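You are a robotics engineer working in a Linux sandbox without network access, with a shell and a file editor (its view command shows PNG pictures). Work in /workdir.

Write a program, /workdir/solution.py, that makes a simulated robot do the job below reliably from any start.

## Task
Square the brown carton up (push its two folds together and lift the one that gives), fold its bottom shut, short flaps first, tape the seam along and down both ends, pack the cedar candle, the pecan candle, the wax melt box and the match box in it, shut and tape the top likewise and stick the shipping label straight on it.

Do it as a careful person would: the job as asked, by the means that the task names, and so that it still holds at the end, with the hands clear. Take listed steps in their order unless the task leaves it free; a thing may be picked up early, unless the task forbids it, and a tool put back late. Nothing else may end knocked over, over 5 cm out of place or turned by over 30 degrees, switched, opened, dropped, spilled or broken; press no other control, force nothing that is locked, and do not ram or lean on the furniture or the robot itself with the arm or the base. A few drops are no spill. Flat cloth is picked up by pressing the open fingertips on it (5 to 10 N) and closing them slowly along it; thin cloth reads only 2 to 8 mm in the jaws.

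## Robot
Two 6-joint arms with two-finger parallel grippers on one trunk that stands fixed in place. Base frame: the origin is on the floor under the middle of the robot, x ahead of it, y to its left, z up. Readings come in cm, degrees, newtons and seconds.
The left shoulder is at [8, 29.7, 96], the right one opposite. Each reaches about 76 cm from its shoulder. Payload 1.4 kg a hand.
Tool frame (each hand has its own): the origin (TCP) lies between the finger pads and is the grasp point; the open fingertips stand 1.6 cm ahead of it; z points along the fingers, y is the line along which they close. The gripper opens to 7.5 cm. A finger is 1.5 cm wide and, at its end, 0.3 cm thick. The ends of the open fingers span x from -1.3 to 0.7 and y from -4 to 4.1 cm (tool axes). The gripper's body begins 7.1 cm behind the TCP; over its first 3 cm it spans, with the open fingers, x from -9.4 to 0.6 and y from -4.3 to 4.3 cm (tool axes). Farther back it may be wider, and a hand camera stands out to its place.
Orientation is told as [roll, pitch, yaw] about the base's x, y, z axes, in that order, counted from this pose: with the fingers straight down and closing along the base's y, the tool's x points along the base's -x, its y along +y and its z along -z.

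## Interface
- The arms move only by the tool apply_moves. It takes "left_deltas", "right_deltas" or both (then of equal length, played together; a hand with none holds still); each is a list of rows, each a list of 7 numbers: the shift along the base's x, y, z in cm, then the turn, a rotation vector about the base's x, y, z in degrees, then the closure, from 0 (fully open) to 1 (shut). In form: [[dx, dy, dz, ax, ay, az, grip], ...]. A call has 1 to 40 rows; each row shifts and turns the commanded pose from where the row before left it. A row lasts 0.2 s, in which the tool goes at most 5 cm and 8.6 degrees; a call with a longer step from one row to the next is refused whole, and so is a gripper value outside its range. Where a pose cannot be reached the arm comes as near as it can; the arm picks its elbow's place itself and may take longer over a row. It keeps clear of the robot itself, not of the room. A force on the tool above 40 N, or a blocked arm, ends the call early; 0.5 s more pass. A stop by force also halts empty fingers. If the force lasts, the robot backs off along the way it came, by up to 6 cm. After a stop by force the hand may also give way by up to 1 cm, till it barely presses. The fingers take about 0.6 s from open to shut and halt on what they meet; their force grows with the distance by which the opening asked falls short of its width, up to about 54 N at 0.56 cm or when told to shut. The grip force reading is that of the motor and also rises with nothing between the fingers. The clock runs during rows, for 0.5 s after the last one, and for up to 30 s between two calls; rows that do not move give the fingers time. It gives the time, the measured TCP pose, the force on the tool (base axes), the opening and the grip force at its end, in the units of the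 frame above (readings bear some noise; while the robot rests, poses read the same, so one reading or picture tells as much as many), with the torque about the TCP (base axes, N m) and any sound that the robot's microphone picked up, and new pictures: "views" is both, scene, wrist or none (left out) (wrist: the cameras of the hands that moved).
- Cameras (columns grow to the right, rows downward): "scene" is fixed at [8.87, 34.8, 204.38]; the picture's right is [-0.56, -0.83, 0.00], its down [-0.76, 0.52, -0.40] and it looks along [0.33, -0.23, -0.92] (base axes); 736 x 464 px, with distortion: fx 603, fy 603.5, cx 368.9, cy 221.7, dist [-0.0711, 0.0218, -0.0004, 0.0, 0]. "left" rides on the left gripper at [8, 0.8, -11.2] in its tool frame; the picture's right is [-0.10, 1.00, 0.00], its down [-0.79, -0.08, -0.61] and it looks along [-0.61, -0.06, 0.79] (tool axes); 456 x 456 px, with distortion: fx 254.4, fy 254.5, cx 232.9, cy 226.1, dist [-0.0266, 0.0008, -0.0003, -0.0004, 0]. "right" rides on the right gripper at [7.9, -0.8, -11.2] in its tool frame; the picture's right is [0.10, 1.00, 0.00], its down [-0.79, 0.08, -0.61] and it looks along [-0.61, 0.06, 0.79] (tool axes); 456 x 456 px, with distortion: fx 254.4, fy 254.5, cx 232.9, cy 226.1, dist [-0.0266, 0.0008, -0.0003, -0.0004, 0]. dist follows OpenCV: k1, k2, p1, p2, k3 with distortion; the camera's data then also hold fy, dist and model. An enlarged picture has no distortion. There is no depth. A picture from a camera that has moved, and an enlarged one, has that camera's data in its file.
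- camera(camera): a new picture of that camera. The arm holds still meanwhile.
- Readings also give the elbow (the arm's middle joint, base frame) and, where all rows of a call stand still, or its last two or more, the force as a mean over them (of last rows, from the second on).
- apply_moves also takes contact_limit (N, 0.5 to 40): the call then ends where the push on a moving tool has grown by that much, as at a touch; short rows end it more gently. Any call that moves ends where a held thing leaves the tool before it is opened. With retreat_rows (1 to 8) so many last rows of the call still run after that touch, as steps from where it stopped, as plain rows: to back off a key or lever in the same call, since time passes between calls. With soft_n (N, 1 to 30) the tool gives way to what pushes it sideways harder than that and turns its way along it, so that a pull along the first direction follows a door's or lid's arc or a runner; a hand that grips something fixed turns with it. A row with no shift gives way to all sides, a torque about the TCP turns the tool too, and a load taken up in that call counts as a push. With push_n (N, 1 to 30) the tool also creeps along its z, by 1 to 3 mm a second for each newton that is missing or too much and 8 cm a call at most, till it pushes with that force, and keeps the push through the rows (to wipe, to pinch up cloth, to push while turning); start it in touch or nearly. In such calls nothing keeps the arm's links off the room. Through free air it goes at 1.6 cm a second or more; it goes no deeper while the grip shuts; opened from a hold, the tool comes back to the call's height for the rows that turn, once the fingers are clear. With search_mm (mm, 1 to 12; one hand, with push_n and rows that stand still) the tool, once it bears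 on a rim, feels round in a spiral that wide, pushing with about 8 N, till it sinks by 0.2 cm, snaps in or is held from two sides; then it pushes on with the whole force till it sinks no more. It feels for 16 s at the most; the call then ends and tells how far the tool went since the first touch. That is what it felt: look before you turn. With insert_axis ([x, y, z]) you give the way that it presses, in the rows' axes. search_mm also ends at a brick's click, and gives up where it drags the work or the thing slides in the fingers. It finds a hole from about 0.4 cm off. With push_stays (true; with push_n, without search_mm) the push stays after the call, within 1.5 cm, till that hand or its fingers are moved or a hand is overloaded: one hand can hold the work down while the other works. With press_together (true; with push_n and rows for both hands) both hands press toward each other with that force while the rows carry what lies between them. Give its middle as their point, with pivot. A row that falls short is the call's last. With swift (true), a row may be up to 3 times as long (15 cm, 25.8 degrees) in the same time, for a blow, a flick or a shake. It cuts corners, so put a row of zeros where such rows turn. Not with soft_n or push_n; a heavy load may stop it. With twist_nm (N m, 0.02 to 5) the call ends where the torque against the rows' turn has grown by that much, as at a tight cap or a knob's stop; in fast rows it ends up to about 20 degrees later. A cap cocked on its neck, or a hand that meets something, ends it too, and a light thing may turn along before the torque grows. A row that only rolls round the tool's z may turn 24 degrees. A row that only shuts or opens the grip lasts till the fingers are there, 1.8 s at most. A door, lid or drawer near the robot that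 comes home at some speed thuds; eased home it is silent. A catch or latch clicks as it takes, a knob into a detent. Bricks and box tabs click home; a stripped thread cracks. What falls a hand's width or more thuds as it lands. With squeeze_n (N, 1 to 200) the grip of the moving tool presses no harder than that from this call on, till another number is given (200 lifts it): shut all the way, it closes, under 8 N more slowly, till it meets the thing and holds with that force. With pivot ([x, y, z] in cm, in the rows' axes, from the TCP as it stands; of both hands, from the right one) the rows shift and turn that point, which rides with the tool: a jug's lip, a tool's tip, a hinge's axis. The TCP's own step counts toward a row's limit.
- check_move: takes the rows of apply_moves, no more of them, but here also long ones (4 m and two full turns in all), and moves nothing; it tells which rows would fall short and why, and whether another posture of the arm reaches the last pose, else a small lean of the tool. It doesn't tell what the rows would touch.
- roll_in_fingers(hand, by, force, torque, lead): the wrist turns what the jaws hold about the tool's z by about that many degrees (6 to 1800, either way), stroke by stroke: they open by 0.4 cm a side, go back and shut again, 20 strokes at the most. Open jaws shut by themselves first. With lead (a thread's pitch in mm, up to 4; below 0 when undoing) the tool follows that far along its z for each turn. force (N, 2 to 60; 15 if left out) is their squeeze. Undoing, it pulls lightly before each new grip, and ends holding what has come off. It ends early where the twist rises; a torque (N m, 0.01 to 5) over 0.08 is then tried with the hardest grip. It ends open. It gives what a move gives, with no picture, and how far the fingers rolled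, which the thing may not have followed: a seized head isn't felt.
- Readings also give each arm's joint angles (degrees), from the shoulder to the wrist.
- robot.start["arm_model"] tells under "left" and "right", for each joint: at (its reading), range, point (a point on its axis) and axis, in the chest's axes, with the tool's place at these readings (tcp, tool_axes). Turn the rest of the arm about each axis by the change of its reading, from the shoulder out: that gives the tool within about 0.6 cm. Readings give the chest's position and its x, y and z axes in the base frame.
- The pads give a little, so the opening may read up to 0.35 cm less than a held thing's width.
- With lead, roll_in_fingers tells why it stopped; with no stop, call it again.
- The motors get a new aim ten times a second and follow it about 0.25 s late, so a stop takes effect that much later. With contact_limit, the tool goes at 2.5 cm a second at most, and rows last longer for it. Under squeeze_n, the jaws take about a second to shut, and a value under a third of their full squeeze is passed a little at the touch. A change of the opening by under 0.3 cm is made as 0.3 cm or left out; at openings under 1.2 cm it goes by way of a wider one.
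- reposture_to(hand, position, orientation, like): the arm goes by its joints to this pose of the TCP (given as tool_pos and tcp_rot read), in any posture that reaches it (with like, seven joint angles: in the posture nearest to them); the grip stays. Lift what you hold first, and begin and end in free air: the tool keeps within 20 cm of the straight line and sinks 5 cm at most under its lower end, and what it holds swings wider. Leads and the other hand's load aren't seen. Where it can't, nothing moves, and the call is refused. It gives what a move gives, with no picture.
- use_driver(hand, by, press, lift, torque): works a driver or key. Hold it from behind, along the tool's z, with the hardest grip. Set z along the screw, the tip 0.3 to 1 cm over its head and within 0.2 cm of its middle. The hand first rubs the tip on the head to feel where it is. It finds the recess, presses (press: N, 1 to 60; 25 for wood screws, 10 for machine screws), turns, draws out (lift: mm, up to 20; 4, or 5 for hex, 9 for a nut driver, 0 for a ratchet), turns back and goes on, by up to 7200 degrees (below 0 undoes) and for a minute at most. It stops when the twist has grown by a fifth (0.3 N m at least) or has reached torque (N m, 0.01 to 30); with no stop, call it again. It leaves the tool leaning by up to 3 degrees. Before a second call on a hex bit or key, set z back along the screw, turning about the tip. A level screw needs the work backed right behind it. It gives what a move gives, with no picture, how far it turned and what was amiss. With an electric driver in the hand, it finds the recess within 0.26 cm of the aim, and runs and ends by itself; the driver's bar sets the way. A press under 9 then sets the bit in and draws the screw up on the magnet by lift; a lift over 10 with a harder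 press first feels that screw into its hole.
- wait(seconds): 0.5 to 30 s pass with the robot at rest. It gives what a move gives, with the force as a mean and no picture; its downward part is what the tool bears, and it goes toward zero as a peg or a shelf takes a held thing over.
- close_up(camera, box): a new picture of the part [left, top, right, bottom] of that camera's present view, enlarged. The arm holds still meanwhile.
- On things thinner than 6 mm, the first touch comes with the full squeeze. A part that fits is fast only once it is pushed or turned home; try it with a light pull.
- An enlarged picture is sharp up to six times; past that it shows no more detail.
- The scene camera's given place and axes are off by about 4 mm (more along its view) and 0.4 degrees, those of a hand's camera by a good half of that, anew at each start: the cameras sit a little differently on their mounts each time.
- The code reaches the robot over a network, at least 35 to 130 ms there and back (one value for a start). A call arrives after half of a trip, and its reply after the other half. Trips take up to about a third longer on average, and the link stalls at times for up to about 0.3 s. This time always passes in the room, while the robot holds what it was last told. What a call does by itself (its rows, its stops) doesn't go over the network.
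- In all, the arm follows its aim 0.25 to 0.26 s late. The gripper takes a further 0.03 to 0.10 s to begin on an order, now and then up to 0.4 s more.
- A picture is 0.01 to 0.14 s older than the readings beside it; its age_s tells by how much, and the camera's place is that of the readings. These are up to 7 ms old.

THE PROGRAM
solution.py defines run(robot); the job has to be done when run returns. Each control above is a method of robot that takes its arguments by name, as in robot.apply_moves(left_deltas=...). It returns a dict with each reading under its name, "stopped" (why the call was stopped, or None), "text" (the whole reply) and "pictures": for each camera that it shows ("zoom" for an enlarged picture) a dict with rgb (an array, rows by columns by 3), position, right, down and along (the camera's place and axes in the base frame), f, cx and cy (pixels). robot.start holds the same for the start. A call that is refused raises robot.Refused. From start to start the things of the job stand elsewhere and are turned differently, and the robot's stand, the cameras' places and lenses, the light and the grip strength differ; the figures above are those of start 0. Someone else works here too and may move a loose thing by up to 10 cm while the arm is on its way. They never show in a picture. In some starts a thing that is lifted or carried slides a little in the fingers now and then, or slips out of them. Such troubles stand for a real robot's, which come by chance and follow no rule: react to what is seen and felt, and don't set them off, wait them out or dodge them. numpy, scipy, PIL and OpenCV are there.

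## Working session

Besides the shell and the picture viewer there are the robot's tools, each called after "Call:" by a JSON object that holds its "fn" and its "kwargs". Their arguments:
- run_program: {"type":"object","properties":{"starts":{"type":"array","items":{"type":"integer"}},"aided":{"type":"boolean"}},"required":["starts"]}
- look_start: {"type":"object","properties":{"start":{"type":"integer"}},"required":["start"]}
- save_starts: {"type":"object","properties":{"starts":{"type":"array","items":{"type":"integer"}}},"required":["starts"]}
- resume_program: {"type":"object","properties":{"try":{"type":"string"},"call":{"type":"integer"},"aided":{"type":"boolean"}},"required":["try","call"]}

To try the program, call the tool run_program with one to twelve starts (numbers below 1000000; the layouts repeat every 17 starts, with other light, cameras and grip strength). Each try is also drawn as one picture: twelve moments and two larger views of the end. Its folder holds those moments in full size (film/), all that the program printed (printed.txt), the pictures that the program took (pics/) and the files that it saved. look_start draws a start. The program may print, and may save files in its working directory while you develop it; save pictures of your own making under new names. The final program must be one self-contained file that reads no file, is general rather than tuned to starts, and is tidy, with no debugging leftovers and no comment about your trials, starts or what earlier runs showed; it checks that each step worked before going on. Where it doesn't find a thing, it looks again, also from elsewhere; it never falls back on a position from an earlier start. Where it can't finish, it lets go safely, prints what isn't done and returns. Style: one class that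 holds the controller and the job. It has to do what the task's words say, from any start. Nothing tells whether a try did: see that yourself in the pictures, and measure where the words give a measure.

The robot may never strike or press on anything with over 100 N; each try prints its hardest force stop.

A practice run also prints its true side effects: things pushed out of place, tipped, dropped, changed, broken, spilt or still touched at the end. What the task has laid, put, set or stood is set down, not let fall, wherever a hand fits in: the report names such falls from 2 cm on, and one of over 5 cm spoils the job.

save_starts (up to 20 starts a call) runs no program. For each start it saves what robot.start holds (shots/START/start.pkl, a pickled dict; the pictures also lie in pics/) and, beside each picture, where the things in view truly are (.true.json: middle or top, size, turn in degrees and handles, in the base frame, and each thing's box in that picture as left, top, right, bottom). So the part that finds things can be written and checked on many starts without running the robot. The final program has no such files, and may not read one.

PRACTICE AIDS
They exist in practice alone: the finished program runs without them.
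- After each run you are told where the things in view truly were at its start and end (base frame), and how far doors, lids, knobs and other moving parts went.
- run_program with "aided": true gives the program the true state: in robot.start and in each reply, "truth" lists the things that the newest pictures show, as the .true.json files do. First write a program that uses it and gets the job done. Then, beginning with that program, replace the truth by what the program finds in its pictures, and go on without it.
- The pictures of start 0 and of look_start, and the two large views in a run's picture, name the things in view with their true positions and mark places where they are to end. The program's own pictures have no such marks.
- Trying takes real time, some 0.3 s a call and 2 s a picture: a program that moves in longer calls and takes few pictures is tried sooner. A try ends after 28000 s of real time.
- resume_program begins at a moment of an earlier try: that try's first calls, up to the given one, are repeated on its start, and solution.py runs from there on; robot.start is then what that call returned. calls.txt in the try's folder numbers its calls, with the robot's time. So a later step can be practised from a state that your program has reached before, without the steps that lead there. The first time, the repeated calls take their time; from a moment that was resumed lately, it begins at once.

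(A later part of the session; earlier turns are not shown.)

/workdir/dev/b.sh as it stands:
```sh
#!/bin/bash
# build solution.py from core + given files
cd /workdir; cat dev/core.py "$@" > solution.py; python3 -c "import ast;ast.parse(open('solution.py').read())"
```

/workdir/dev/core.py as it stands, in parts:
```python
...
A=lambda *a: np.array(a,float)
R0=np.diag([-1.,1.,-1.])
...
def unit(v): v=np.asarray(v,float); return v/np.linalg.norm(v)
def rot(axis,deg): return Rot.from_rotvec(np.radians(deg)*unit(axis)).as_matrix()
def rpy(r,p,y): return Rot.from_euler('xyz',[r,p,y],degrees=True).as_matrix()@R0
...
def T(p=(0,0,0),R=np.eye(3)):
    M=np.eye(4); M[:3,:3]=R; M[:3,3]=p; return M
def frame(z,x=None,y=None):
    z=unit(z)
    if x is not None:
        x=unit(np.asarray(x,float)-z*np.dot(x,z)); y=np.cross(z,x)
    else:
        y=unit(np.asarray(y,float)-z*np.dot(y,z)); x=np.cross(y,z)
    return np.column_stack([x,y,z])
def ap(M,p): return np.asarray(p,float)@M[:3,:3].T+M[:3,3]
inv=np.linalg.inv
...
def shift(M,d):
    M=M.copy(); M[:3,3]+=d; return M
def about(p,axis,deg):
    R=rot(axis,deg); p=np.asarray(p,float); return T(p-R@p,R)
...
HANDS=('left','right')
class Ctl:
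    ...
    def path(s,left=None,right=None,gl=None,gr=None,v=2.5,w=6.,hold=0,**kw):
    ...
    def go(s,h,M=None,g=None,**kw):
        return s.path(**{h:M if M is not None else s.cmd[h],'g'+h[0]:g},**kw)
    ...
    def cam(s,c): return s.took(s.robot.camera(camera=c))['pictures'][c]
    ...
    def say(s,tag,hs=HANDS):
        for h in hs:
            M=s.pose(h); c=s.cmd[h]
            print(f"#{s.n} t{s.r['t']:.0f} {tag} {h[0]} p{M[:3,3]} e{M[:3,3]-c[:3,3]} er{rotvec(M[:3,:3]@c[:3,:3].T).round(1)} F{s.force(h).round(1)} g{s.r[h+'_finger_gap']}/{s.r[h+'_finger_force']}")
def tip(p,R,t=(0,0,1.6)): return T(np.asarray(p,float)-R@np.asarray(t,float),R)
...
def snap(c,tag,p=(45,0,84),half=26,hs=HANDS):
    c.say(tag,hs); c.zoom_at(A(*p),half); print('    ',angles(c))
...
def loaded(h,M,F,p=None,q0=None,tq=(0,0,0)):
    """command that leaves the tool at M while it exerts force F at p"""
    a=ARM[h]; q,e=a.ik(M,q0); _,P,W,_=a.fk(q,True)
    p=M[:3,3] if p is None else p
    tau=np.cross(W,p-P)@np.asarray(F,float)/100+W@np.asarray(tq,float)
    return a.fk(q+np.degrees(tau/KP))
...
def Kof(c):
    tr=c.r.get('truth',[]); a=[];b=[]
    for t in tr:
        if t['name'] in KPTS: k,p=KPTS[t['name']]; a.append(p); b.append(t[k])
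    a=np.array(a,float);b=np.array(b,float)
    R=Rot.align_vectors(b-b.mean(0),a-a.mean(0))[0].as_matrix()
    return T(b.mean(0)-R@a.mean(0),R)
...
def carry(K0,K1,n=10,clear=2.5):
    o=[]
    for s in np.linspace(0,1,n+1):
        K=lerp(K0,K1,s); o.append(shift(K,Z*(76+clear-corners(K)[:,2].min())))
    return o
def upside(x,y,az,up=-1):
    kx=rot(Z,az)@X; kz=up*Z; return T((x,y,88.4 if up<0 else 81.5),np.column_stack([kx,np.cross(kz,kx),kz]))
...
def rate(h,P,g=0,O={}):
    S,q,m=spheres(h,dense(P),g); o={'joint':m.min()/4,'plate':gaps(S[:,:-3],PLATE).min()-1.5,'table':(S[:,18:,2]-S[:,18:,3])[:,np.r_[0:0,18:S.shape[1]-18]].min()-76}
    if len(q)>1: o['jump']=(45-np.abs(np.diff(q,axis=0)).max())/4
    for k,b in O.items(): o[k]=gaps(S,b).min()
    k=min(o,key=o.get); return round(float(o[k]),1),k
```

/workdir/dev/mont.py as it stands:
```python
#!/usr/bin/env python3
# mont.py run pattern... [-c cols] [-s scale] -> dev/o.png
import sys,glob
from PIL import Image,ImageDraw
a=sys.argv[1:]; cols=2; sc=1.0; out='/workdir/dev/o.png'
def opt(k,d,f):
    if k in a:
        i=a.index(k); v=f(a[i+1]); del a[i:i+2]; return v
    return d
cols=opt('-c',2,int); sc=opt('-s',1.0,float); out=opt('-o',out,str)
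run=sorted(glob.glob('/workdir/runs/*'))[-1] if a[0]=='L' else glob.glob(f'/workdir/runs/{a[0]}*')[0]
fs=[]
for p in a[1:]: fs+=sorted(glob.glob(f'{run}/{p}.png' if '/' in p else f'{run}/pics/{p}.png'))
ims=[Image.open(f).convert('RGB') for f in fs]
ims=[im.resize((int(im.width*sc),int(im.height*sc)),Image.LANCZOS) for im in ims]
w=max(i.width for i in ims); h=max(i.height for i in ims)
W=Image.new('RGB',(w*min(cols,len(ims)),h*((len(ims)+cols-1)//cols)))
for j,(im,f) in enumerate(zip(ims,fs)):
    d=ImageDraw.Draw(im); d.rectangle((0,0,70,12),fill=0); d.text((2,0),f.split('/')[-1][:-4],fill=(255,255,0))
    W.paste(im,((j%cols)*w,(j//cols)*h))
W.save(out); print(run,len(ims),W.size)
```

```bash
cd /workdir/dev; cat > t.py <<'E'
from tools import *
for x0,x1 in ((43.2,43.2),(36,36),(40,36),(50,46)):
  K=T((x0,1.7,83.6),np.column_stack([Y,Z,X])); P=carry(K,upside(x1,0,90)); o=[]
  for t in (35,45,55,65,75):
    for p in range(40,110,10):
      for ro in (-30,0,30):
        sc=[]
        for h,s in (('left',1),('right',-1)):
            G=inv(K)@tip(ap(K,(s*10.85,1.5,0)),rot(Y,-p)@rot(X,-s*t)@R0@rot(Z,s*ro))
            sc.append(rate(h,[K@G]+[k@G for k in P]+[upside(x1,0,90)@G]))
        o.append((min(sc),t,p,ro))
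  print(x0,x1,sorted(o)[::-1][:6])
E
python3 t.py
```

```text
43.2 43.2 [((3.3, 'joint'), 55, 70, -30), ((3.0, 'joint'), 75, 60, -30), ((2.9, 'table'), 65, 70, -30), ((2.2, 'table'), 75, 70, -30), ((1.8, 'table'), 55, 70, 30), ((1.8, 'joint'), 65, 60, -30)]
36 36 [((4.9, 'table'), 65, 60, -30), ((3.5, 'plate'), 55, 60, -30), ((3.3, 'table'), 55, 60, 0), ((3.0, 'joint'), 75, 50, -30), ((2.9, 'joint'), 75, 60, -30), ((2.9, 'joint'), 65, 50, -30)]
40 36 [((4.9, 'table'), 65, 60, -30), ((4.0, 'joint'), 55, 60, -30), ((3.3, 'table'), 55, 60, 0), ((3.0, 'joint'), 75, 60, -30), ((3.0, 'joint'), 75, 50, -30), ((2.9, 'table'), 65, 70, -30)]
50 46 [((2.9, 'table'), 65, 70, -30), ((2.2, 'table'), 75, 70, -30), ((1.9, 'joint'), 75, 60, -30), ((1.8, 'table'), 35, 80, -30), ((1.6, 'table'), 45, 80, -30), ((1.4, 'joint'), 55, 70, -30)]
```

```bash
cd /workdir; cat > dev/e5.py <<'E'
SIDE={'left':1,'right':-1}
def run(robot):
    c=Ctl(robot); dry=type(robot).__name__=='Dry'
    if dry: globals()['loaded']=lambda h,M,*a: M
    snap(c,'free',(45,-3,84))
    K=Kof(c) if not dry else T((43.2,1.7,83.6),np.column_stack([Y,Z,X]))
    K=T(K[:3,3],frame(K[:3,2]*A(1,1,0),y=Z))
    G={h:inv(K)@tip(ap(K,(s*10.85,1.5,0)),rot(Y,-66)@rot(X,-s*55)@R0@rot(Z,-s*30)) for h,s in SIDE.items()}
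    def both(Ks,F,out=0):
        return {h:[loaded(h,shift(k@G[h],s*out*k[:3,0]),-s*F*k[:3,0],ap(k@G[h],(0,0,1.6))) for k in Ks] for h,s in SIDE.items()}
    c.path(**both([shift(K,(0,0,10)),K],0,3),gl=1,gr=1,hold=1); c.say('pre')
    c.path(**both([K],8),v=1,hold=1); snap(c,'sq',(45,0,88))
    K1=upside(46,-2,90); P=carry(K,K1)
    c.path(**both(P[:6],8),hold=1,v=1.5,w=4); snap(c,'mid',(45,0,90))
    c.path(**both(P[6:],8),hold=1,v=1.5,w=4); snap(c,'end',(45,0,90))
    c.path(**both([shift(K1,(0,0,-.5))],8),v=.8,hold=1); snap(c,'down',(45,0,90))
    c.path(**both([K1],0,3),v=1.5,hold=1); snap(c,'rel',(45,0,90))
    K=Kof(c) if not dry else K1
    if K[2,2]>-.95: return
    K=T(K[:3,3],frame(-Z,x=K[:3,0]))
    def fp(s,a,r=5.5,out=.5):
        t=np.radians(a); p=ap(K,(s*(10.68-r*np.sin(t)+out*np.cos(t)),-2,-(4.7+r*np.cos(t)+out*np.sin(t))))
        return tip(p,rot(X,-s*np.interp(a,[0,90,130],[40,20,5]))@rot(Y,-18)@R0)
    c.path(left=fp(1,0,out=3),right=fp(-1,0,out=3),gl=1,gr=1,hold=1); c.say('pre')
    cur=0
    for a in (30,60,20,95,30,125,60,155,80):
        aa=np.linspace(cur,a,5)[1:]; cur=a
        c.path(left=[fp(1,x) for x in aa],right=[fp(-1,x) for x in aa],v=1,w=3,hold=2); snap(c,f'a{a}',(45,0,94),18)
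    c.path(left=shift(c.cmd['left'],(0,4,8)),right=shift(c.cmd['right'],(0,-4,8)),hold=2); snap(c,'off',(45,0,94),18)
    c.robot.wait(seconds=30); snap(c,'wait',(45,0,94),18)
E
dev/b.sh dev/e5.py; python3 dev/dry.py 5
```

```text
call 8 {'r:REACH': np.float64(2.1), 'r:j3': 0.0}
call 10 {'r:REACH': np.float64(1.5), 'r:j3': 0.0}
call 12 {'r:REACH': np.float64(3.1), 'r:j3': 0.0, 'l:j3': 1.1}
call 14 {'r:REACH': np.float64(0.3), 'r:j3': 0.0} (36 calls)
```

```bash
cd /workdir; sed -i 's/rot(Y,-66)/rot(Y,-72)/; s/upside(46,-2,90)/upside(44,0,90)/' dev/e5.py; dev/b.sh dev/e5.py; python3 dev/dry.py 5
```

```text
clear (36 calls)
```

Call:
{"fn": "resume_program", "kwargs": {"try": "016_start5", "call": 49, "aided": true}}

```text
start 5: the program ran to its end; ended at 86 s after 13 calls; force stops 0; side effects: order carton back top is still touched; picture: runs/017_start5/film.png
truly, at the start (base frame, cm): brown carton middle [46.2, 3.0, 76.2], turned -92.0 degrees; cedar candle middle [62.0, 29.4, 78.3], turned -91.0 degrees; brown carton inside top [41.7, 3.2, 83.6], turned -92.0 degrees; pecan candle middle [54.0, 20.6, 78.3], turned -91.0 degrees; wax melt box middle [62.0, 20.4, 77.8], turned -91.0 degrees; match box middle [54.0, 29.7, 77.5], turned -91.0 degrees; shipping label middle [49.3, -35.9, 83.5], turned -118.0 degrees; brown carton back bottom flap middle [36.8, -11.1, 77.1], turned to 0.0 degrees (shut 90.0, open 0.0); brown carton back wall middle [45.6, -11.5, 77.1], turned to 178.0 degrees (shut 90.0, open 0.0); brown carton front bottom flap middle [37.5, 3.4, 76.2], turned to 0.0 degrees (shut 90.0, open 0.0); brown carton left bottom flap middle [38.0, 6.6, 76.8], turned to 0.0 degrees (shut 90.0, open 0.0); brown carton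 left wall middle [46.3, 6.3, 76.8], turned to 2.0 degrees (shut 90.0, open 0.0); brown carton back top flap middle [54.3, -11.8, 77.1], turned to 0.0 degrees (shut 90.0, open 0.0); brown carton front top flap middle [55.0, 2.6, 76.2], turned to 0.0 degrees (shut 90.0, open 0.0); brown carton left top flap middle [54.7, 5.9, 76.8], turned to 0.0 degrees (shut 90.0, open 0.0); teal t-shirt middle [49.1, 63.9, 79.1], its own corners (two of the hem, then the upper outer ends) [[45.9, 62.8, 76.9], [48.5, 62.2, 76.1], [54.9, 55.3, 76.1], [46.4, 73.9, 76.2]], the middle of its top edge [53.4, 65.6, 76.2], 21% lying open
truly, at the end (base frame, cm): brown carton middle [41.7, -0.5, 76.5], turned -108.0 degrees; cedar candle middle [62.0, 29.4, 78.3], turned -91.0 degrees; pecan candle middle [54.0, 20.6, 78.3], turned -91.0 degrees; wax melt box middle [62.0, 20.4, 77.8], turned -91.0 degrees; match box middle [54.0, 29.7, 77.5], turned -91.0 degrees; shipping label middle [49.3, -35.9, 83.5], turned -118.0 degrees; brown carton back top flap middle [48.8, -9.7, 89.0], turned to 4.2 degrees (shut 90.0, open 0.0); brown carton right top flap middle [45.7, -16.5, 82.5], turned to 0.1 degrees (shut 90.0, open 0.0); brown carton back wall middle [40.5, -6.9, 89.8], turned to 116.6 degrees (shut 90.0, open 0.0); brown carton right wall middle [37.7, -13.9, 83.1], turned to 63.4 degrees (shut 90.0, open 0.0); brown carton left wall middle [44.4, 6.4, 83.3], turned to 63.4 degrees (shut 90.0, open 0.0); brown carton left bottom flap middle [36.5, 9.0, 83.8], turned to 0.0 degrees (shut 90.0, open 0.0); brown carton left top flap middle [52.3, 3.8, 82.7], turned to 0.7 degrees (shut 90.0, open 0.0); brown carton back bottom flap middle [32.2, -4.2, 90.4], turned to 0.1 degrees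 (shut 90.0, open 0.0); brown carton right bottom flap middle [29.8, -11.2, 83.7], turned to -0.0 degrees (shut 90.0, open 0.0); brown carton front top flap middle [50.0, -3.2, 76.2], turned to 4.0 degrees (shut 90.0, open 0.0)
truly, parts that move: brown carton back bottom flap turns from 90 (shut) to 0 (open) degrees: 0 at the start, 0 to 0.1 on the way, 0.1 at the end; brown carton back wall turns from 90 (shut) to 0 (open) degrees: 178 at the start, 45 to 178 on the way, 116.6 at the end; brown carton front bottom flap turns from 90 (shut) to 0 (open) degrees: 0 at the start, 0 to 0.5 on the way, 0.5 at the end; brown carton left bottom flap turns from 90 (shut) to 0 (open) degrees: 0 at the start, 0 to 0 on the way, 0 at the end; brown carton left wall turns from 90 (shut) to 0 (open) degrees: 2 at the start, 2 to 135 on the way, 63.4 at the end; brown carton back top flap turns from 90 (shut) to 0 (open) degrees: 0 at the start, -0.1 to 4.2 on the way, 4.2 at the end; brown carton front top flap turns from 90 (shut) to 0 (open) degrees: 0 at the start, 0 to 4 on the way, 4 at the end; brown carton left top flap turns from 90 (shut) to 0 (open) degrees: 0 at the start, 0 to 2.1 on the way, 0.7 at the end
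#0 free |l tip[35.7 25.3 98 ] r[-4 -18 -19] F[-0 -0 -1] g0.0 |r tip[44.2 -22.3 94.1] r[-17 -9 -1] F[0 -0 -0] g0.0
     K[43.2 1.7 83.6] x[-0.02 1. 0.02] z[1. 0.02 0. ] bw=96 ltf=1 lw=84 rw=84
#3 pre |l tip[42.9 15.8 85.3] r[-75 -45 24] F[0 -0 1] g0.0 |r tip[43.6 -12.3 86.3] r[77 -45 -25] F[-0 0 1] g0.0
#4 sq |l tip[42.6 12.7 85.8] r[-76 -45 24] F[0 7 0] g0.0 |r tip[42.5 -8.7 86.4] r[78 -44 -23] F[-1 -6 1] g0.0
     K[43.7 1.6 83.6] x[0. 1. -0.06] z[1. -0. -0.02] bw=77 ltf=1 lw=103 rw=103
#6 mid |l tip[43.2 10.2 95.1] r[-62 -1 14] F[-1 -0 -0] g0.0 |r tip[43.4 -8 95.8] r[62 -2 -14] F[-3 1 -0] g0.0
     K[41.5 -1.2 83.6] x[0.35 0.93 0.03] z[0.94 -0.35 0. ] bw=96 ftf=1 ltf=1 lw=84 rw=84
#8 end |l tip[44.9 9.3 92.4] r[-48 42 19] F[-4 1 -0] g0.0 |r tip[44.9 -8.7 93.1] r[45 41 -21] F[-4 0 0] g0.0
     K[41.5 -1.2 83.6] x[0.35 0.93 0.03] z[0.94 -0.35 0. ] bw=96 ftf=1 ltf=1 lw=84 rw=84
#10 down |l tip[45.2 9.2 89.8] r[-48 42 18] F[-0 -0 2] g0.0 |r tip[45.8 -8.7 92.2] r[49 39 -19] F[-1 -0 5] g0.0
     K[42. -1.2 83.9] x[0.36 0.93 0.02] z[0.93 -0.35 -0.07] btf=4 bw=95 ftf=4 ltf=1 lw=85 rw=85
#12 rel |l tip[45.3 13.7 89.2] r[-45 41 21] F[-4 -2 0] g0.0 |r tip[45.4 -13.5 90.6] r[44 41 -24] F[-3 1 2] g0.0
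     K[41. -3.9 83.1] x[0.3 0.94 0.13] z[0.95 -0.3 -0.06] btf=4 bw=117 ftf=4 ltf=1 lw=63 rw=63
```

```bash
cd /workdir; ls runs/017_start5/pics | grep png | tr '\n' ' '; dev/mont.py 017 '*zoom' -c 3 -s 0.62
```

```text
061_zoom.png 062_scene.png 063_zoom.png 067_zoom.png 069_zoom.png 072_zoom.png 074_zoom.png 076_zoom.png /workdir/runs/017_start5 7 (1368, 855)
```

View /workdir/dev/o.png

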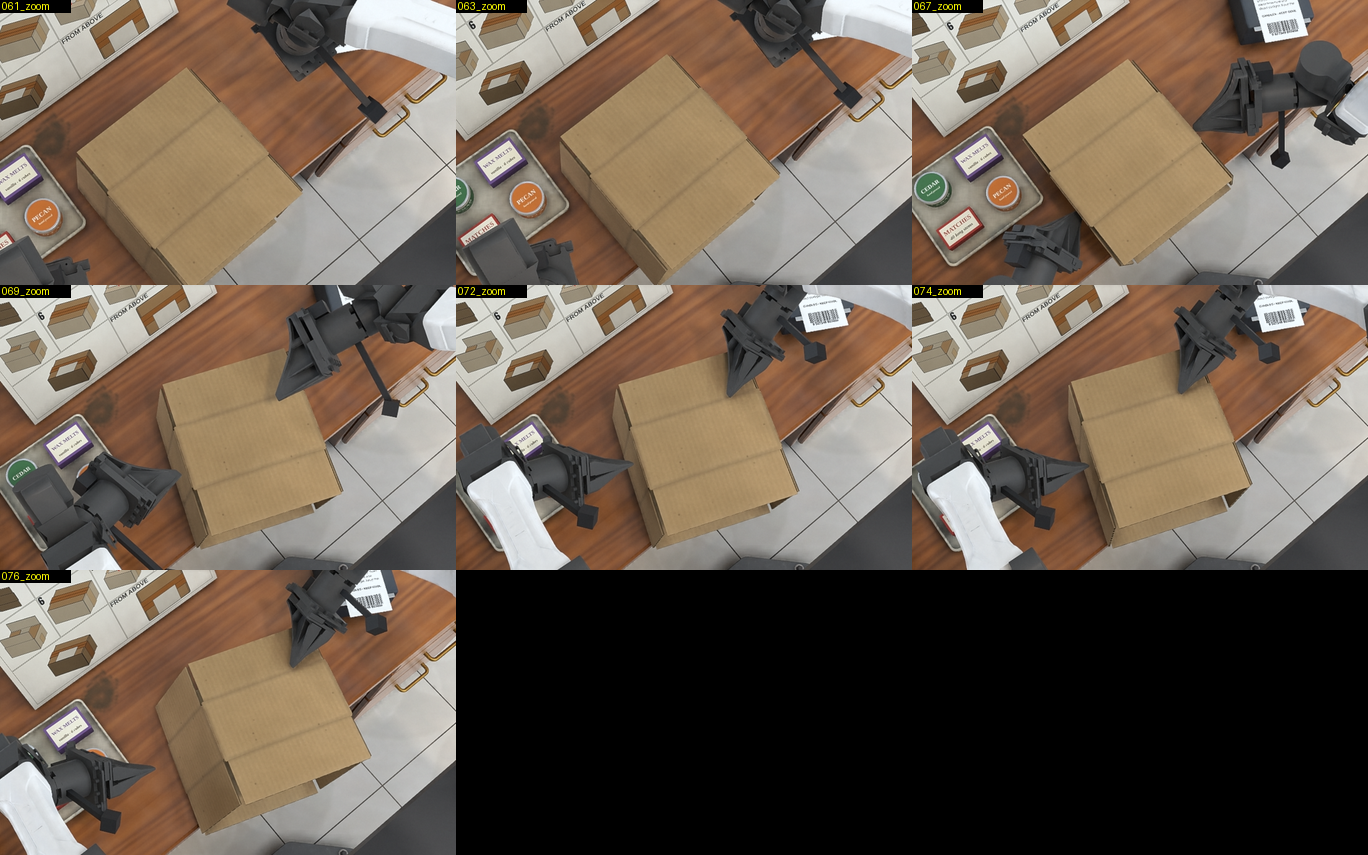

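```bash
cd /workdir/dev; cat > t.py <<'E'
from tools import *
for x0,y0 in ((43.2,1.7),(36,-5),(42,-5),(48,0)):
  K=T((x0,y0,83.6),np.column_stack([Y,Z,X]))
  for h,s in (('left',1),('right',-1)):
    o=[]
    for a in (10,20,30,45):
      G=T((1*s,7.42,-11.2),frame((-s*np.cos(np.radians(a)),0,np.sin(np.radians(a))),x=(0,0,1)))
      for d in (0,5,10,15,20,25,30,35):
        M=K@G; ax=unit(np.cross(Z,M[:3,2])); M=about(M[:3,3],ax,d)@M
        r=rate(h,[shift(M,(-4,0,0)),M,shift(M,(0,0,3))],3)
        if r[0]>.7: o.append((a,d,r)); break
    print(x0,y0,h,o)
h,s='left',1
for a in (10,20,30,45):
    G=T((1*s,7.42,-11.2),frame((-s*np.cos(np.radians(a)),0,np.sin(np.radians(a))),x=(0,0,1)))
    print(a,[(x,az,rate(h,[shift(upside(x,0,az),(0,0,3))@G,upside(x,0,az)@G])[0]) for x in (35,44) for az in (90,110,135,160)])
E
python3 t.py
```

```text
43.2 1.7 left []
43.2 1.7 right [(10, 35, (0.8, 'plate'))]
36 -5 left []
36 -5 right []
42 -5 left []
42 -5 right []
48 0 left [(10, 10, (1.5, 'plate')), (20, 15, (2.5, 'plate')), (30, 15, (2.1, 'plate')), (45, 15, (1.7, 'plate'))]
48 0 right [(10, 10, (1.5, 'plate')), (20, 15, (2.5, 'plate')), (30, 15, (2.1, 'plate')), (45, 15, (1.7, 'plate'))]
10 [(35, 90, 5.1), (35, 110, 9.4), (35, 135, 7.1), (35, 160, 6.0), (44, 90, 4.3), (44, 110, 9.0), (44, 135, 9.4), (44, 160, 9.2)]
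20 [(35, 90, 6.9), (35, 110, 9.5), (35, 135, 9.3), (35, 160, 6.5), (44, 90, 6.2), (44, 110, 9.6), (44, 135, 9.5), (44, 160, 9.4)]
30 [(35, 90, 9.0), (35, 110, 9.5), (35, 135, 9.5), (35, 160, 8.0), (44, 90, 7.3), (44, 110, 9.6), (44, 135, 9.6), (44, 160, 9.5)]
45 [(35, 90, 6.9), (35, 110, 9.5), (35, 135, 9.5), (35, 160, 9.5), (44, 90, -6.3), (44, 110, 8.4), (44, 135, 9.5), (44, 160, 9.6)]
```

```bash
cd /workdir/dev; cat > t.py <<'E'
from tools import *
for x0,y0 in ((43.2,1.7),(36,-5),(36,5),(42,-5),(48,0)):
  K=T((x0,y0,83.6),np.column_stack([Y,Z,X]))
  for h,s in (('left',1),('right',-1)):
    o=[]
    for a in (20,30,45,60,75):
     for kx in (1,5):
      G=T((kx*s,7.42,-11.2),frame((-s*np.cos(np.radians(a)),0,np.sin(np.radians(a))),x=(0,0,1)))
      for d in range(0,65,5):
        M=K@G; M=about(M[:3,3],Y,d)@M
        r=rate(h,[shift(M,(-2.5,0,1)),M,shift(M,(0,0,3))],3)
        if r[0]>.3: o.append((a,kx,d)); break
    print(x0,y0,h,o)
E
python3 t.py
```

```text
43.2 1.7 left [(20, 1, 25), (20, 5, 35), (30, 1, 20), (30, 5, 35), (45, 1, 15), (45, 5, 25), (60, 1, 15), (60, 5, 15), (75, 1, 15), (75, 5, 15)]
43.2 1.7 right [(20, 1, 25), (20, 5, 25), (30, 1, 20), (30, 5, 20), (45, 1, 15), (45, 5, 15), (60, 1, 15), (60, 5, 15), (75, 1, 15), (75, 5, 15)]
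36 -5 left [(20, 1, 45), (20, 5, 45), (30, 1, 45), (30, 5, 45), (45, 1, 40), (45, 5, 40), (60, 1, 35), (60, 5, 35), (75, 1, 35), (75, 5, 35)]
36 -5 right [(20, 1, 60), (30, 1, 50), (30, 5, 55), (45, 1, 40), (45, 5, 40), (60, 1, 35), (60, 5, 35), (75, 1, 35), (75, 5, 35)]
36 5 left [(20, 1, 60), (30, 1, 50), (30, 5, 55), (45, 1, 40), (45, 5, 40), (60, 1, 35), (60, 5, 35), (75, 1, 35), (75, 5, 35)]
36 5 right [(20, 1, 45), (20, 5, 45), (30, 1, 45), (30, 5, 45), (45, 1, 40), (45, 5, 40), (60, 1, 35), (60, 5, 35), (75, 1, 35), (75, 5, 35)]
42 -5 left [(20, 1, 25), (20, 5, 25), (30, 1, 20), (30, 5, 20), (45, 1, 20), (45, 5, 20), (60, 1, 20), (60, 5, 20), (75, 1, 15), (75, 5, 15)]
42 -5 right [(20, 1, 40), (20, 5, 45), (30, 1, 35), (30, 5, 40), (45, 1, 25), (45, 5, 35), (60, 1, 20), (60, 5, 25), (75, 1, 15), (75, 5, 15)]
48 0 left [(20, 1, 20), (20, 5, 20), (30, 1, 15), (30, 5, 20), (45, 1, 15), (45, 5, 15), (60, 1, 15), (60, 5, 15), (75, 1, 10), (75, 5, 10)]
48 0 right [(20, 1, 20), (20, 5, 20), (30, 1, 15), (30, 5, 20), (45, 1, 15), (45, 5, 15), (60, 1, 15), (60, 5, 15), (75, 1, 10), (75, 5, 10)]
```

```bash
cd /workdir; python3 - <<'E'
s=open('dev/e5.py').read()
a=s.index("    G={h:"); b=s.index("    K=Kof(c) if not dry else K1")
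s=s[:a]+'''    G=T((1,7.42,-11.0),frame((-1,0,1),x=(0,0,1)))
    K0=about(ap(K,G[:3,3]),K[:3,0],22)@K; M=K0@G; back=-K[:3,2]
    c.path(left=[shift(M,4.5*back+6*Z),shift(M,4.5*back)],right=tip((35,-28,100),rpy(0,-25,0)),gl=.55,hold=1); c.say('pre',['left'])
    c.go('left',M,v=1.5,hold=1); snap(c,'at',(42,0,88),hs=['left'])
    c.go('left',g=1,hold=4,squeeze_n=20); snap(c,'grip',(42,0,88),hs=['left'])
    K1=upside(45,0,90); P=carry(K0,K1)
    c.go('left',[k@G for k in P[:5]],hold=1,v=2,w=5); snap(c,'mid',(45,0,90),hs=['left'])
    c.go('left',[k@G for k in P[5:]],hold=1,v=2,w=5); snap(c,'end',(45,0,90),hs=['left'])
    c.go('left',shift(K1@G,(0,0,-.3)),v=.8,hold=1); snap(c,'down',(45,0,90),hs=['left'])
    c.go('left',g=.6,hold=2); c.go('left',c.cmd['left']@T((0,0,-6)),hold=1); snap(c,'rel',(45,0,90),hs=['left'])
'''+s[b:]
s=s.replace("c.path(left=fp(1,0,out=3),right=fp(-1,0,out=3),gl=1,gr=1,hold=1)","c.path(left=[shift(fp(1,0,out=3),(0,0,6)),fp(1,0,out=3)],right=[shift(fp(-1,0,out=3),(0,0,3)),fp(-1,0,out=3)],gl=1,gr=1,hold=1)")
s=s.replace("    for a in (30,60,20,95,30,125,60,155,80):\n","    for a in (30,60,5,95,10,0,95,0,10,125,50,155,70):\n        if a==0: c.robot.wait(seconds=15); snap(c,'wait',(45,0,94),18,hs=[]); continue\n")
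open('dev/e5.py','w').write(s)
E
sed -i 's/G=T((1,7.42,-11.0),frame((-1,0,1)/G=T((1,7.42,-11.0),frame((-1,0,.7)/' dev/e5.py; dev/b.sh dev/e5.py; python3 dev/dry.py 5
```

```text
call 3 {'l:plate': 1.4, 'l:j2': 2.7} (47 calls)
```

Call:
{"fn": "resume_program", "kwargs": {"try": "016_start5", "call": 49, "aided": true}}

```text
start 5: the program ran to its end; ended at 192 s after 47 calls; force stops 0; side effects: none; picture: runs/018_start5/film.png
truly, at the start (base frame, cm): brown carton middle [46.2, 3.0, 76.2], turned -92.0 degrees; cedar candle middle [62.0, 29.4, 78.3], turned -91.0 degrees; brown carton inside top [41.7, 3.2, 83.6], turned -92.0 degrees; pecan candle middle [54.0, 20.6, 78.3], turned -91.0 degrees; wax melt box middle [62.0, 20.4, 77.8], turned -91.0 degrees; match box middle [54.0, 29.7, 77.5], turned -91.0 degrees; shipping label middle [49.3, -35.9, 83.5], turned -118.0 degrees; brown carton back bottom flap middle [36.8, -11.1, 77.1], turned to 0.0 degrees (shut 90.0, open 0.0); brown carton back wall middle [45.6, -11.5, 77.1], turned to 178.0 degrees (shut 90.0, open 0.0); brown carton front bottom flap middle [37.5, 3.4, 76.2], turned to 0.0 degrees (shut 90.0, open 0.0); brown carton left bottom flap middle [38.0, 6.6, 76.8], turned to 0.0 degrees (shut 90.0, open 0.0); brown carton left wall middle [46.3, 6.3, 76.8], turned to 2.0 degrees (shut 90.0, open 0.0); brown carton back top flap middle [54.3, -11.8, 77.1], turned to 0.0 degrees (shut 90.0, open 0.0); brown carton front top flap middle [55.0, 2.6, 76.2], turned to 0.0 degrees (shut 90.0, open 0.0); brown carton left top flap middle [54.7, 5.9, 76.8], turned to 0.0 degrees (shut 90.0, open 0.0); teal t-shirt middle [49.1, 63.9, 79.1], its own corners (two of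 the hem, then the upper outer ends) [[45.9, 62.8, 76.9], [48.5, 62.2, 76.1], [54.9, 55.3, 76.1], [46.4, 73.9, 76.2]], the middle of its top edge [53.4, 65.6, 76.2], 21% lying open
truly, at the end (base frame, cm): brown carton middle [37.8, -5.8, 88.4], turned -81.0 degrees; cedar candle middle [62.0, 29.4, 78.3], turned -91.0 degrees; brown carton inside top [45.1, -4.5, 92.9], turned -81.0 degrees; pecan candle middle [54.0, 20.6, 78.3], turned -91.0 degrees; wax melt box middle [62.0, 20.4, 77.8], turned -91.0 degrees; match box middle [54.0, 29.7, 77.5], turned -91.0 degrees; shipping label middle [49.3, -35.9, 83.5], turned -118.0 degrees; brown carton left bottom flap middle [43.5, 4.2, 96.6], turned to 15.0 degrees (shut 90.0, open 0.0); brown carton front bottom flap middle [37.7, -5.8, 97.2], turned to -1.5 degrees (shut 90.0, open 0.0); brown carton right bottom flap middle [46.8, -14.1, 96.3], turned to 30.6 degrees (shut 90.0, open 0.0); brown carton back bottom flap middle [52.7, -5.1, 97.2], turned to -1.2 degrees (shut 90.0, open 0.0); brown carton left wall middle [43.5, 5.1, 88.4], turned to 82.9 degrees (shut 90.0, open 0.0); brown carton right wall middle [46.9, -16.0, 88.4], turned to 82.9 degrees (shut 90.0, open 0.0); brown carton back wall middle [52.6, -5.1, 88.4], turned to 97.1 degrees (shut 90.0, open 0.0); brown carton left top flap middle [43.5, 5.0, 80.0], turned to 1.1 degrees (shut 90.0, open 0.0); brown carton front top flap middle [37.8, -5.7, 79.6], turned to 0.2 degrees (shut 90.0, open 0.0)
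truly, parts that move: brown carton back bottom flap turns from 90 (shut) to 0 (open) degrees: 0 at the start, -13.9 to 4.1 on the way, -1.2 at the end; brown carton back wall turns from 90 (shut) to 0 (open) degrees: 178 at the start, 95.8 to 178 on the way, 97.1 at the end; brown carton front bottom flap turns from 90 (shut) to 0 (open) degrees: 0 at the start, -6.3 to 0.5 on the way, -1.5 at the end; brown carton left bottom flap turns from 90 (shut) to 0 (open) degrees: 0 at the start, 0 to 29.8 on the way, 15 at the end; brown carton left wall turns from 90 (shut) to 0 (open) degrees: 2 at the start, 2 to 84.2 on the way, 82.9 at the end; brown carton back top flap turns from 90 (shut) to 0 (open) degrees: 0 at the start, -0.1 to 0 on the way, -0 at the end; brown carton front top flap turns from 90 (shut) to 0 (open) degrees: 0 at the start, 0 to 0.2 on the way, 0.2 at the end; brown carton left top flap turns from 90 (shut) to 0 (open) degrees: 0 at the start, 0 to 1.2 on the way, 1.1 at the end
4] x[0.06 1. -0. ] z[-0. 0. -1.] bbf=-2 bw=103 fbf=-2 lbf=10 ltf=1 lw=77 rbf=13 rw=77
#24 a95 |l tip[46.2 8.8 96.2] r[-16 -24 8] F[-2 9 7] g0.0 |r tip[44.2 -6 96.8] r[20 -21 -8] F[-3 -6 8] g0.0
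     K[47.2 -0.3 88.4] x[0.03 1. -0. ] z[-0. -0. -1.] bbf=-14 bw=106 fbf=-6 lbf=30 ltf=1 lw=74 rbf=47 rw=74
#26 a10 |l tip[44.7 10.8 98.7] r[-38 -15 11] F[3 -1 0] g0.0 |r tip[43.3 -9.8 99.1] r[38 -14 -12] F[1 1 1] g0.0
     K[46.1 -0.7 88.4] x[-0.05 1. 0. ] z[0. 0. -1.] bbf=-2 bw=100 fbf=-2 lbf=13 ltf=1 lw=80 rbf=23 rw=80
#27 wait
     K[46.1 -0.7 88.4] x[-0.05 1. 0. ] z[0. 0. -1.] bbf=-2 bw=100 fbf=-2 lbf=13 ltf=1 lw=80 rbf=23 rw=80
#29 a95 |l tip[45.8 8.7 95.8] r[-16 -23 8] F[-2 9 7] g0.0 |r tip[43.9 -5.4 96.7] r[21 -21 -8] F[-4 -5 7] g0.0
     K[46.5 -0.4 88.4] x[-0.04 1. 0. ] z[0. 0. -1.] bbf=-12 bw=100 fbf=-3 lbf=29 ltf=1 lw=80 rbf=55 rw=80
#30 wait
     K[46.5 -0.4 88.4] x[-0.04 1. 0. ] z[0. 0. -1.] bbf=-12 bw=100 fbf=-3 lbf=29 ltf=1 lw=80 rbf=55 rw=80
#32 a10 |l tip[44.7 10.8 98.7] r[-38 -14 12] F[2 -1 1] g0.0 |r tip[43.1 -9.6 99.1] r[39 -14 -12] F[2 1 1] g0.0
     K[45.7 -2. 88.4] x[-0.11 0.99 -0. ] z[0. 0. -1.] bbf=-1 bw=96 fbf=-2 lbf=15 ltf=1 lw=84 rbf=30 rw=84
#34 a125 |l tip[44.1 6.7 90.9] r[-6 -18 2] F[-2 2 -1] g0.0 |r tip[43.3 -5.5 91.4] r[8 -19 -3] F[-2 -2 -1] g0.0
     K[45.6 -4.9 88.4] x[-0.13 0.99 0.01] z[-0.01 0. -1. ] bbf=-1 bw=97 fbf=-2 lbf=16 ltf=1 lw=83 rbf=31 rw=83
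#36 a50 |l tip[44.2 7.3 97 ] r[-29 -16 9] F[3 -1 0] g0.0 |r tip[43.3 -6.3 97.3] r[30 -15 -10] F[3 1 1] g0.0
     K[45.6 -5.2 88.4] x[-0.13 0.99 0.01] z[-0.01 0. -1. ] bbf=-1 bw=97 fbf=-2 lbf=15 ltf=1 lw=83 rbf=31 rw=83
#38 a155 |l tip[44.2 8.2 88.7] r[-5 -18 1] F[2 -1 1] g0.0 |r tip[43.1 -7 89.2] r[6 -18 -2] F[2 1 1] g0.0
     K[45.4 -5.2 88.5] x[-0.13 0.99 0. ] z[0.01 0.01 -1. ] bbf=-1 bw=97 fbf=-2 lbf=15 ltf=1 lw=83 rbf=31 rw=83
#40 a70 |l tip[44.2 6.3 95.4] r[-24 -17 7] F[3 -1 1] g0.0 |r tip[43.5 -5.1 95.8] r[25 -17 -8] F[2 1 0] g0.0
     K[45.2 -5.4 88.4] x[-0.12 0.99 0. ] z[-0.01 0. -1. ] bbf=-1 bw=97 fbf=-2 lbf=15 ltf=1 lw=83 rbf=31 rw=83
#42 off |l tip[44.2 10.3 103.3] r[-24 -17 8] F[-2 0 -2] g0.0 |r tip[43.6 -9 103.9] r[25 -17 -8] F[-1 0 -1] g0.0
     K[45.2 -5.4 88.4] x[-0.12 0.99 0. ] z[-0.01 0. -1. ] bbf=-1 bw=97 fbf=-2 lbf=15 ltf=1 lw=83 rbf=31 rw=83
#43 wait |l tip[44.2 10.3 103.3] r[-24 -17 8] F[-2 0 -2] g0.0 |r tip[43.6 -9 103.9] r[25 -17 -8] F[-1 0 -1] g0.0
     K[45.2 -5.4 88.4] x[-0.12 0.99 0. ] z[-0.01 0. -1. ] bbf=-1 bw=97 fbf=-2 lbf=15 ltf=1 lw=83 rbf=31 rw=83
```

```bash
cd /workdir; head -24 runs/018_start5/printed.txt | cut -c1-200;  ls runs/018_start5/pics | grep png | tr '\n' ' '; dev/mont.py 018 '06[6-9]*zoom' '07[12]*zoom' '08[2-9]*zoom' -c 3 -s 0.62
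```

```text
#0 free |l tip[35.7 25.3 98 ] r[-4 -18 -19] F[-0 -0 -1] g0.0 |r tip[44.2 -22.3 94.1] r[-17 -9 -1] F[0 -0 -0] g0.0
     K[43.2 1.7 83.6] x[-0.02 1. 0.03] z[1. 0.02 0.01] bw=96 lw=84 rw=84
#3 pre |l tip[28.5 1.4 91.2] r[78 -18 -142] F[1 0 2] g3.4
#4 at |l tip[32.7 1.4 91.2] r[78 -18 -143] F[-1 1 0] g3.4
     K[43.2 1.8 83.5] x[-0.02 1. 0.03] z[1. 0.02 -0. ] bw=96 ltf=1 lw=84 rw=84
#6 grip |l tip[33 1.1 92.4] r[81 -16 -144] F[-0 -0 1] g0.3
     K[43.2 1.5 83.7] x[0.01 1. 0.05] z[1. -0.01 -0.04] bbf=-12 bw=100 ltf=1 lw=80 rw=80
#8 mid |l tip[40.2 1.2 104.8] r[55 -38 -132] F[-4 0 -3] g0.3
     K[41.9 1.9 91.7] x[0.05 1. 0.07] z[0.67 0.02 -0.74] bw=100 ltf=1 lw=80 rw=80
#10 end |l tip[52.2 -0 101.1] r[3 -54 -92] F[-7 2 -4] g0.3
     K[45.9 0.5 89.2] x[0.07 1. 0.02] z[0.09 0.01 -1. ] bbf=-2 bw=100 ltf=1 lw=80 rw=80
#12 down |l tip[52.6 -0.5 99.6] r[5 -56 -94] F[4 -2 2] g0.3
     K[45.7 0.3 88.4] x[0.09 1. -0.01] z[-0.01 -0.01 -1. ] bbf=4 bw=103 ltf=1 lw=77 rw=77
#15 rel |l tip[52.2 4.6 102.4] r[2 -55 -91] F[-4 0 -2] g3.0
     K[45.7 0.3 88.4] x[0.09 1. -0.01] z[-0.01 -0.01 -1. ] bbf=1 bw=103 ltf=1 lw=77 rw=77
#17 pre |l tip[45 14 98.6] r[-41 -14 11] F[5 0 1] g0.0 |r tip[42.6 -13.4 100 ] r[42 -15 -13] F[-0 -1 1] g0.0
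#18 a30 |l tip[44.7 10.6 98.3] r[-32 -16 11] F[-2 4 -0] g0.0 |r tip[43.1 -8.9 99.1] r[34 -16 -12] F[-3 -4 -0] g0.0
     K[46.2 0. 88.4] x[0.08 1. 0. ] z[-0. 0. -1.] bw=104 lbf=9 ltf=1 lw=76 rbf=11 rw=76
#20 a60 |l tip[44.9 9.1 97.7] r[-25 -19 10] F[-2 6 4] g0.0 |r tip[43.7 -7.1 98.1] r[27 -19 -10] F[-2 -4 2] g0.0
     K[46.4 0. 88.4] x[0.08 1. -0. ] z[-0. 0. -1.] bbf=-5 bw=103 fbf=-4 lbf=25 ltf=1 lw=77 rbf=31 rw=77
#22 a5 |l tip[44.8 11.2 98.7] r[-39 -14 12] F[2 -0 1] g0.0 |r tip[42.9 -10.1 99.2] r[40 -14 -13] F[2 1 0] g0.0
     K[46.1 -0.2 88.4] x[0.06 1. -0. ] z[-0. 0. -1.] bbf=-2 bw=103 fbf=-2 lbf=10 ltf=1 lw=77 rbf=13 rw=77
#24 a95 |l tip[46.2 8.8 96.2] r[-16 -24 8] F[-2 9 7] g0.0 |r tip[44.2 -6 96.8] r[20 -21 -8] F[-3 -6 8] g0.0
     K[47.2 -0.3 88.4] x[0.03 1. -0. ] z[-0. -0. -1.] bbf=-14 bw=106 fbf=-6 lbf=30 ltf=1 lw=74 rbf=47 rw=74
062_zoom.png 063_scene.png 064_zoom.png 068_zoom.png 070_zoom.png 073_zoom.png 075_zoom.png 077_zoom.png 081_zoom.png 085_zoom.png 087_zoom.png 090_zoom.png 092_zoom.png 095_zoom.png 098_zoom.png 100_zoom.png 103_zoom.png 105_zoom.png 107_zoom.png 110_zoom.png 112_zoom.png 114_zoom.png 117_zoom.png 120_zoom.png /workdir/runs/018_start5 3 (1368, 285)
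```

View /workdir/dev/o.png

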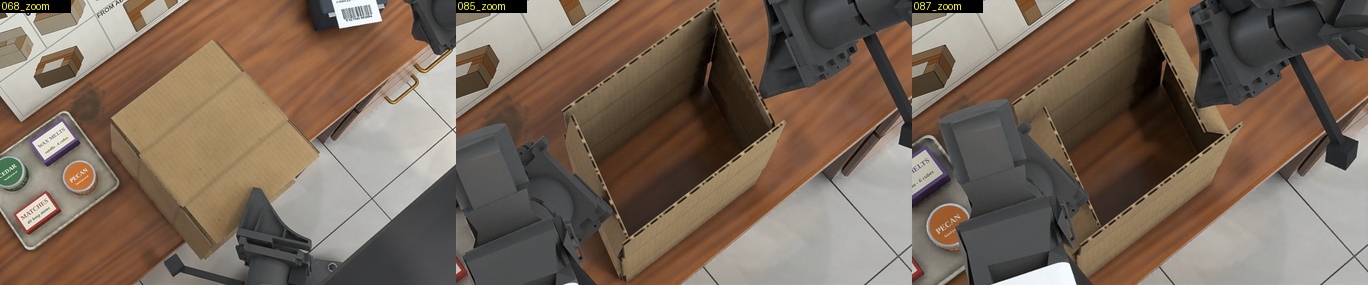

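```bash
cd /workdir; cat > dev/e7.py <<'E'
SIDE={'left':1,'right':-1}
def ang(c,n):
    for t in c.r['truth']:
        if t['name']=='brown carton '+n: return t['now']
def lw(c):
    a=ang(c,'left wall') or ang(c,'right wall'); return a if a else 180-ang(c,'back wall')
def run(robot):
    c=Ctl(robot); c.cam('scene')
    ctr=A(45.7,.3,88.4); th=77; az=-90+np.degrees(np.arctan2(14.85*np.sin(np.radians(th)),21.4+14.85*np.cos(np.radians(th))))-4
    def diag(th): return np.sqrt(21.4**2+14.85**2+2*21.4*14.85*np.cos(np.radians(th)))
    def pair(half,az,F,dz=0):
        d=rot(Z,az)@X; o={}
        for h,s in SIDE.items():
            f=s*d; f=f if s>0 else rot(Z,(-90-az)*.7)@f
            z=f*np.cos(np.radians(30))-Z*np.sin(np.radians(30)); p=ctr-s*d*half+Z*dz
            M=tip(p,frame(z,x=-Z)); o[h]=loaded(h,M,s*d*F,p)
        return o
    def go(L,**kw): return c.path(**{h:[l[h] for l in L] for h in HANDS},**kw)
    print(az,diag(th),[rate(h,[pair(diag(th)/2+3,az,0)[h],pair(diag(th)/2-1,az,0)[h],pair(diag(th)/2-1,-90,0)[h],pair(5,-90,0)[h]],4) for h in HANDS])
    go([pair(diag(th)/2+4,az,0,10),pair(diag(th)/2+3,az,0)],gl=.45,gr=.45,hold=1); snap(c,'pre',(45,0,90))
    go([pair(diag(th)/2-1.7,az,1)],v=1,hold=1); snap(c,'touch',(45,0,90))
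    go([pair(diag(100)/2-1.3,(az-90)/2,3),pair(diag(120)/2-1,-90,4)],v=1,w=3,hold=1); snap(c,'120',(45,0,90))
    for a in (140,155):
        go([pair(diag(a)/2-.4,-90,5)],v=.7,hold=2); snap(c,f'{a}',(45,0,90))
    for a in (125,100,70):
        go([pair(diag(a)/2-1,-90,0)],v=1,hold=3); snap(c,f'back{a}',(45,0,90))
    c.robot.wait(seconds=5); snap(c,'wait',(45,0,90),hs=[])
E
dev/b.sh dev/e7.py; python3 dev/dry.py 5; grep -n close_up runs/018_start5/calls.txt | sed -n 26,34p
```

```text
call 2 {'r:j3': 0.0} (20 calls)
62:62 86.1 s close_up
65:65 88.9 s close_up
68:68 95.9 s close_up
70:70 97.8 s close_up
72:72 100.4 s close_up
74:74 103.8 s close_up
76:76 107.3 s close_up
78:78 122.9 s close_up
80:80 126.3 s close_up
```

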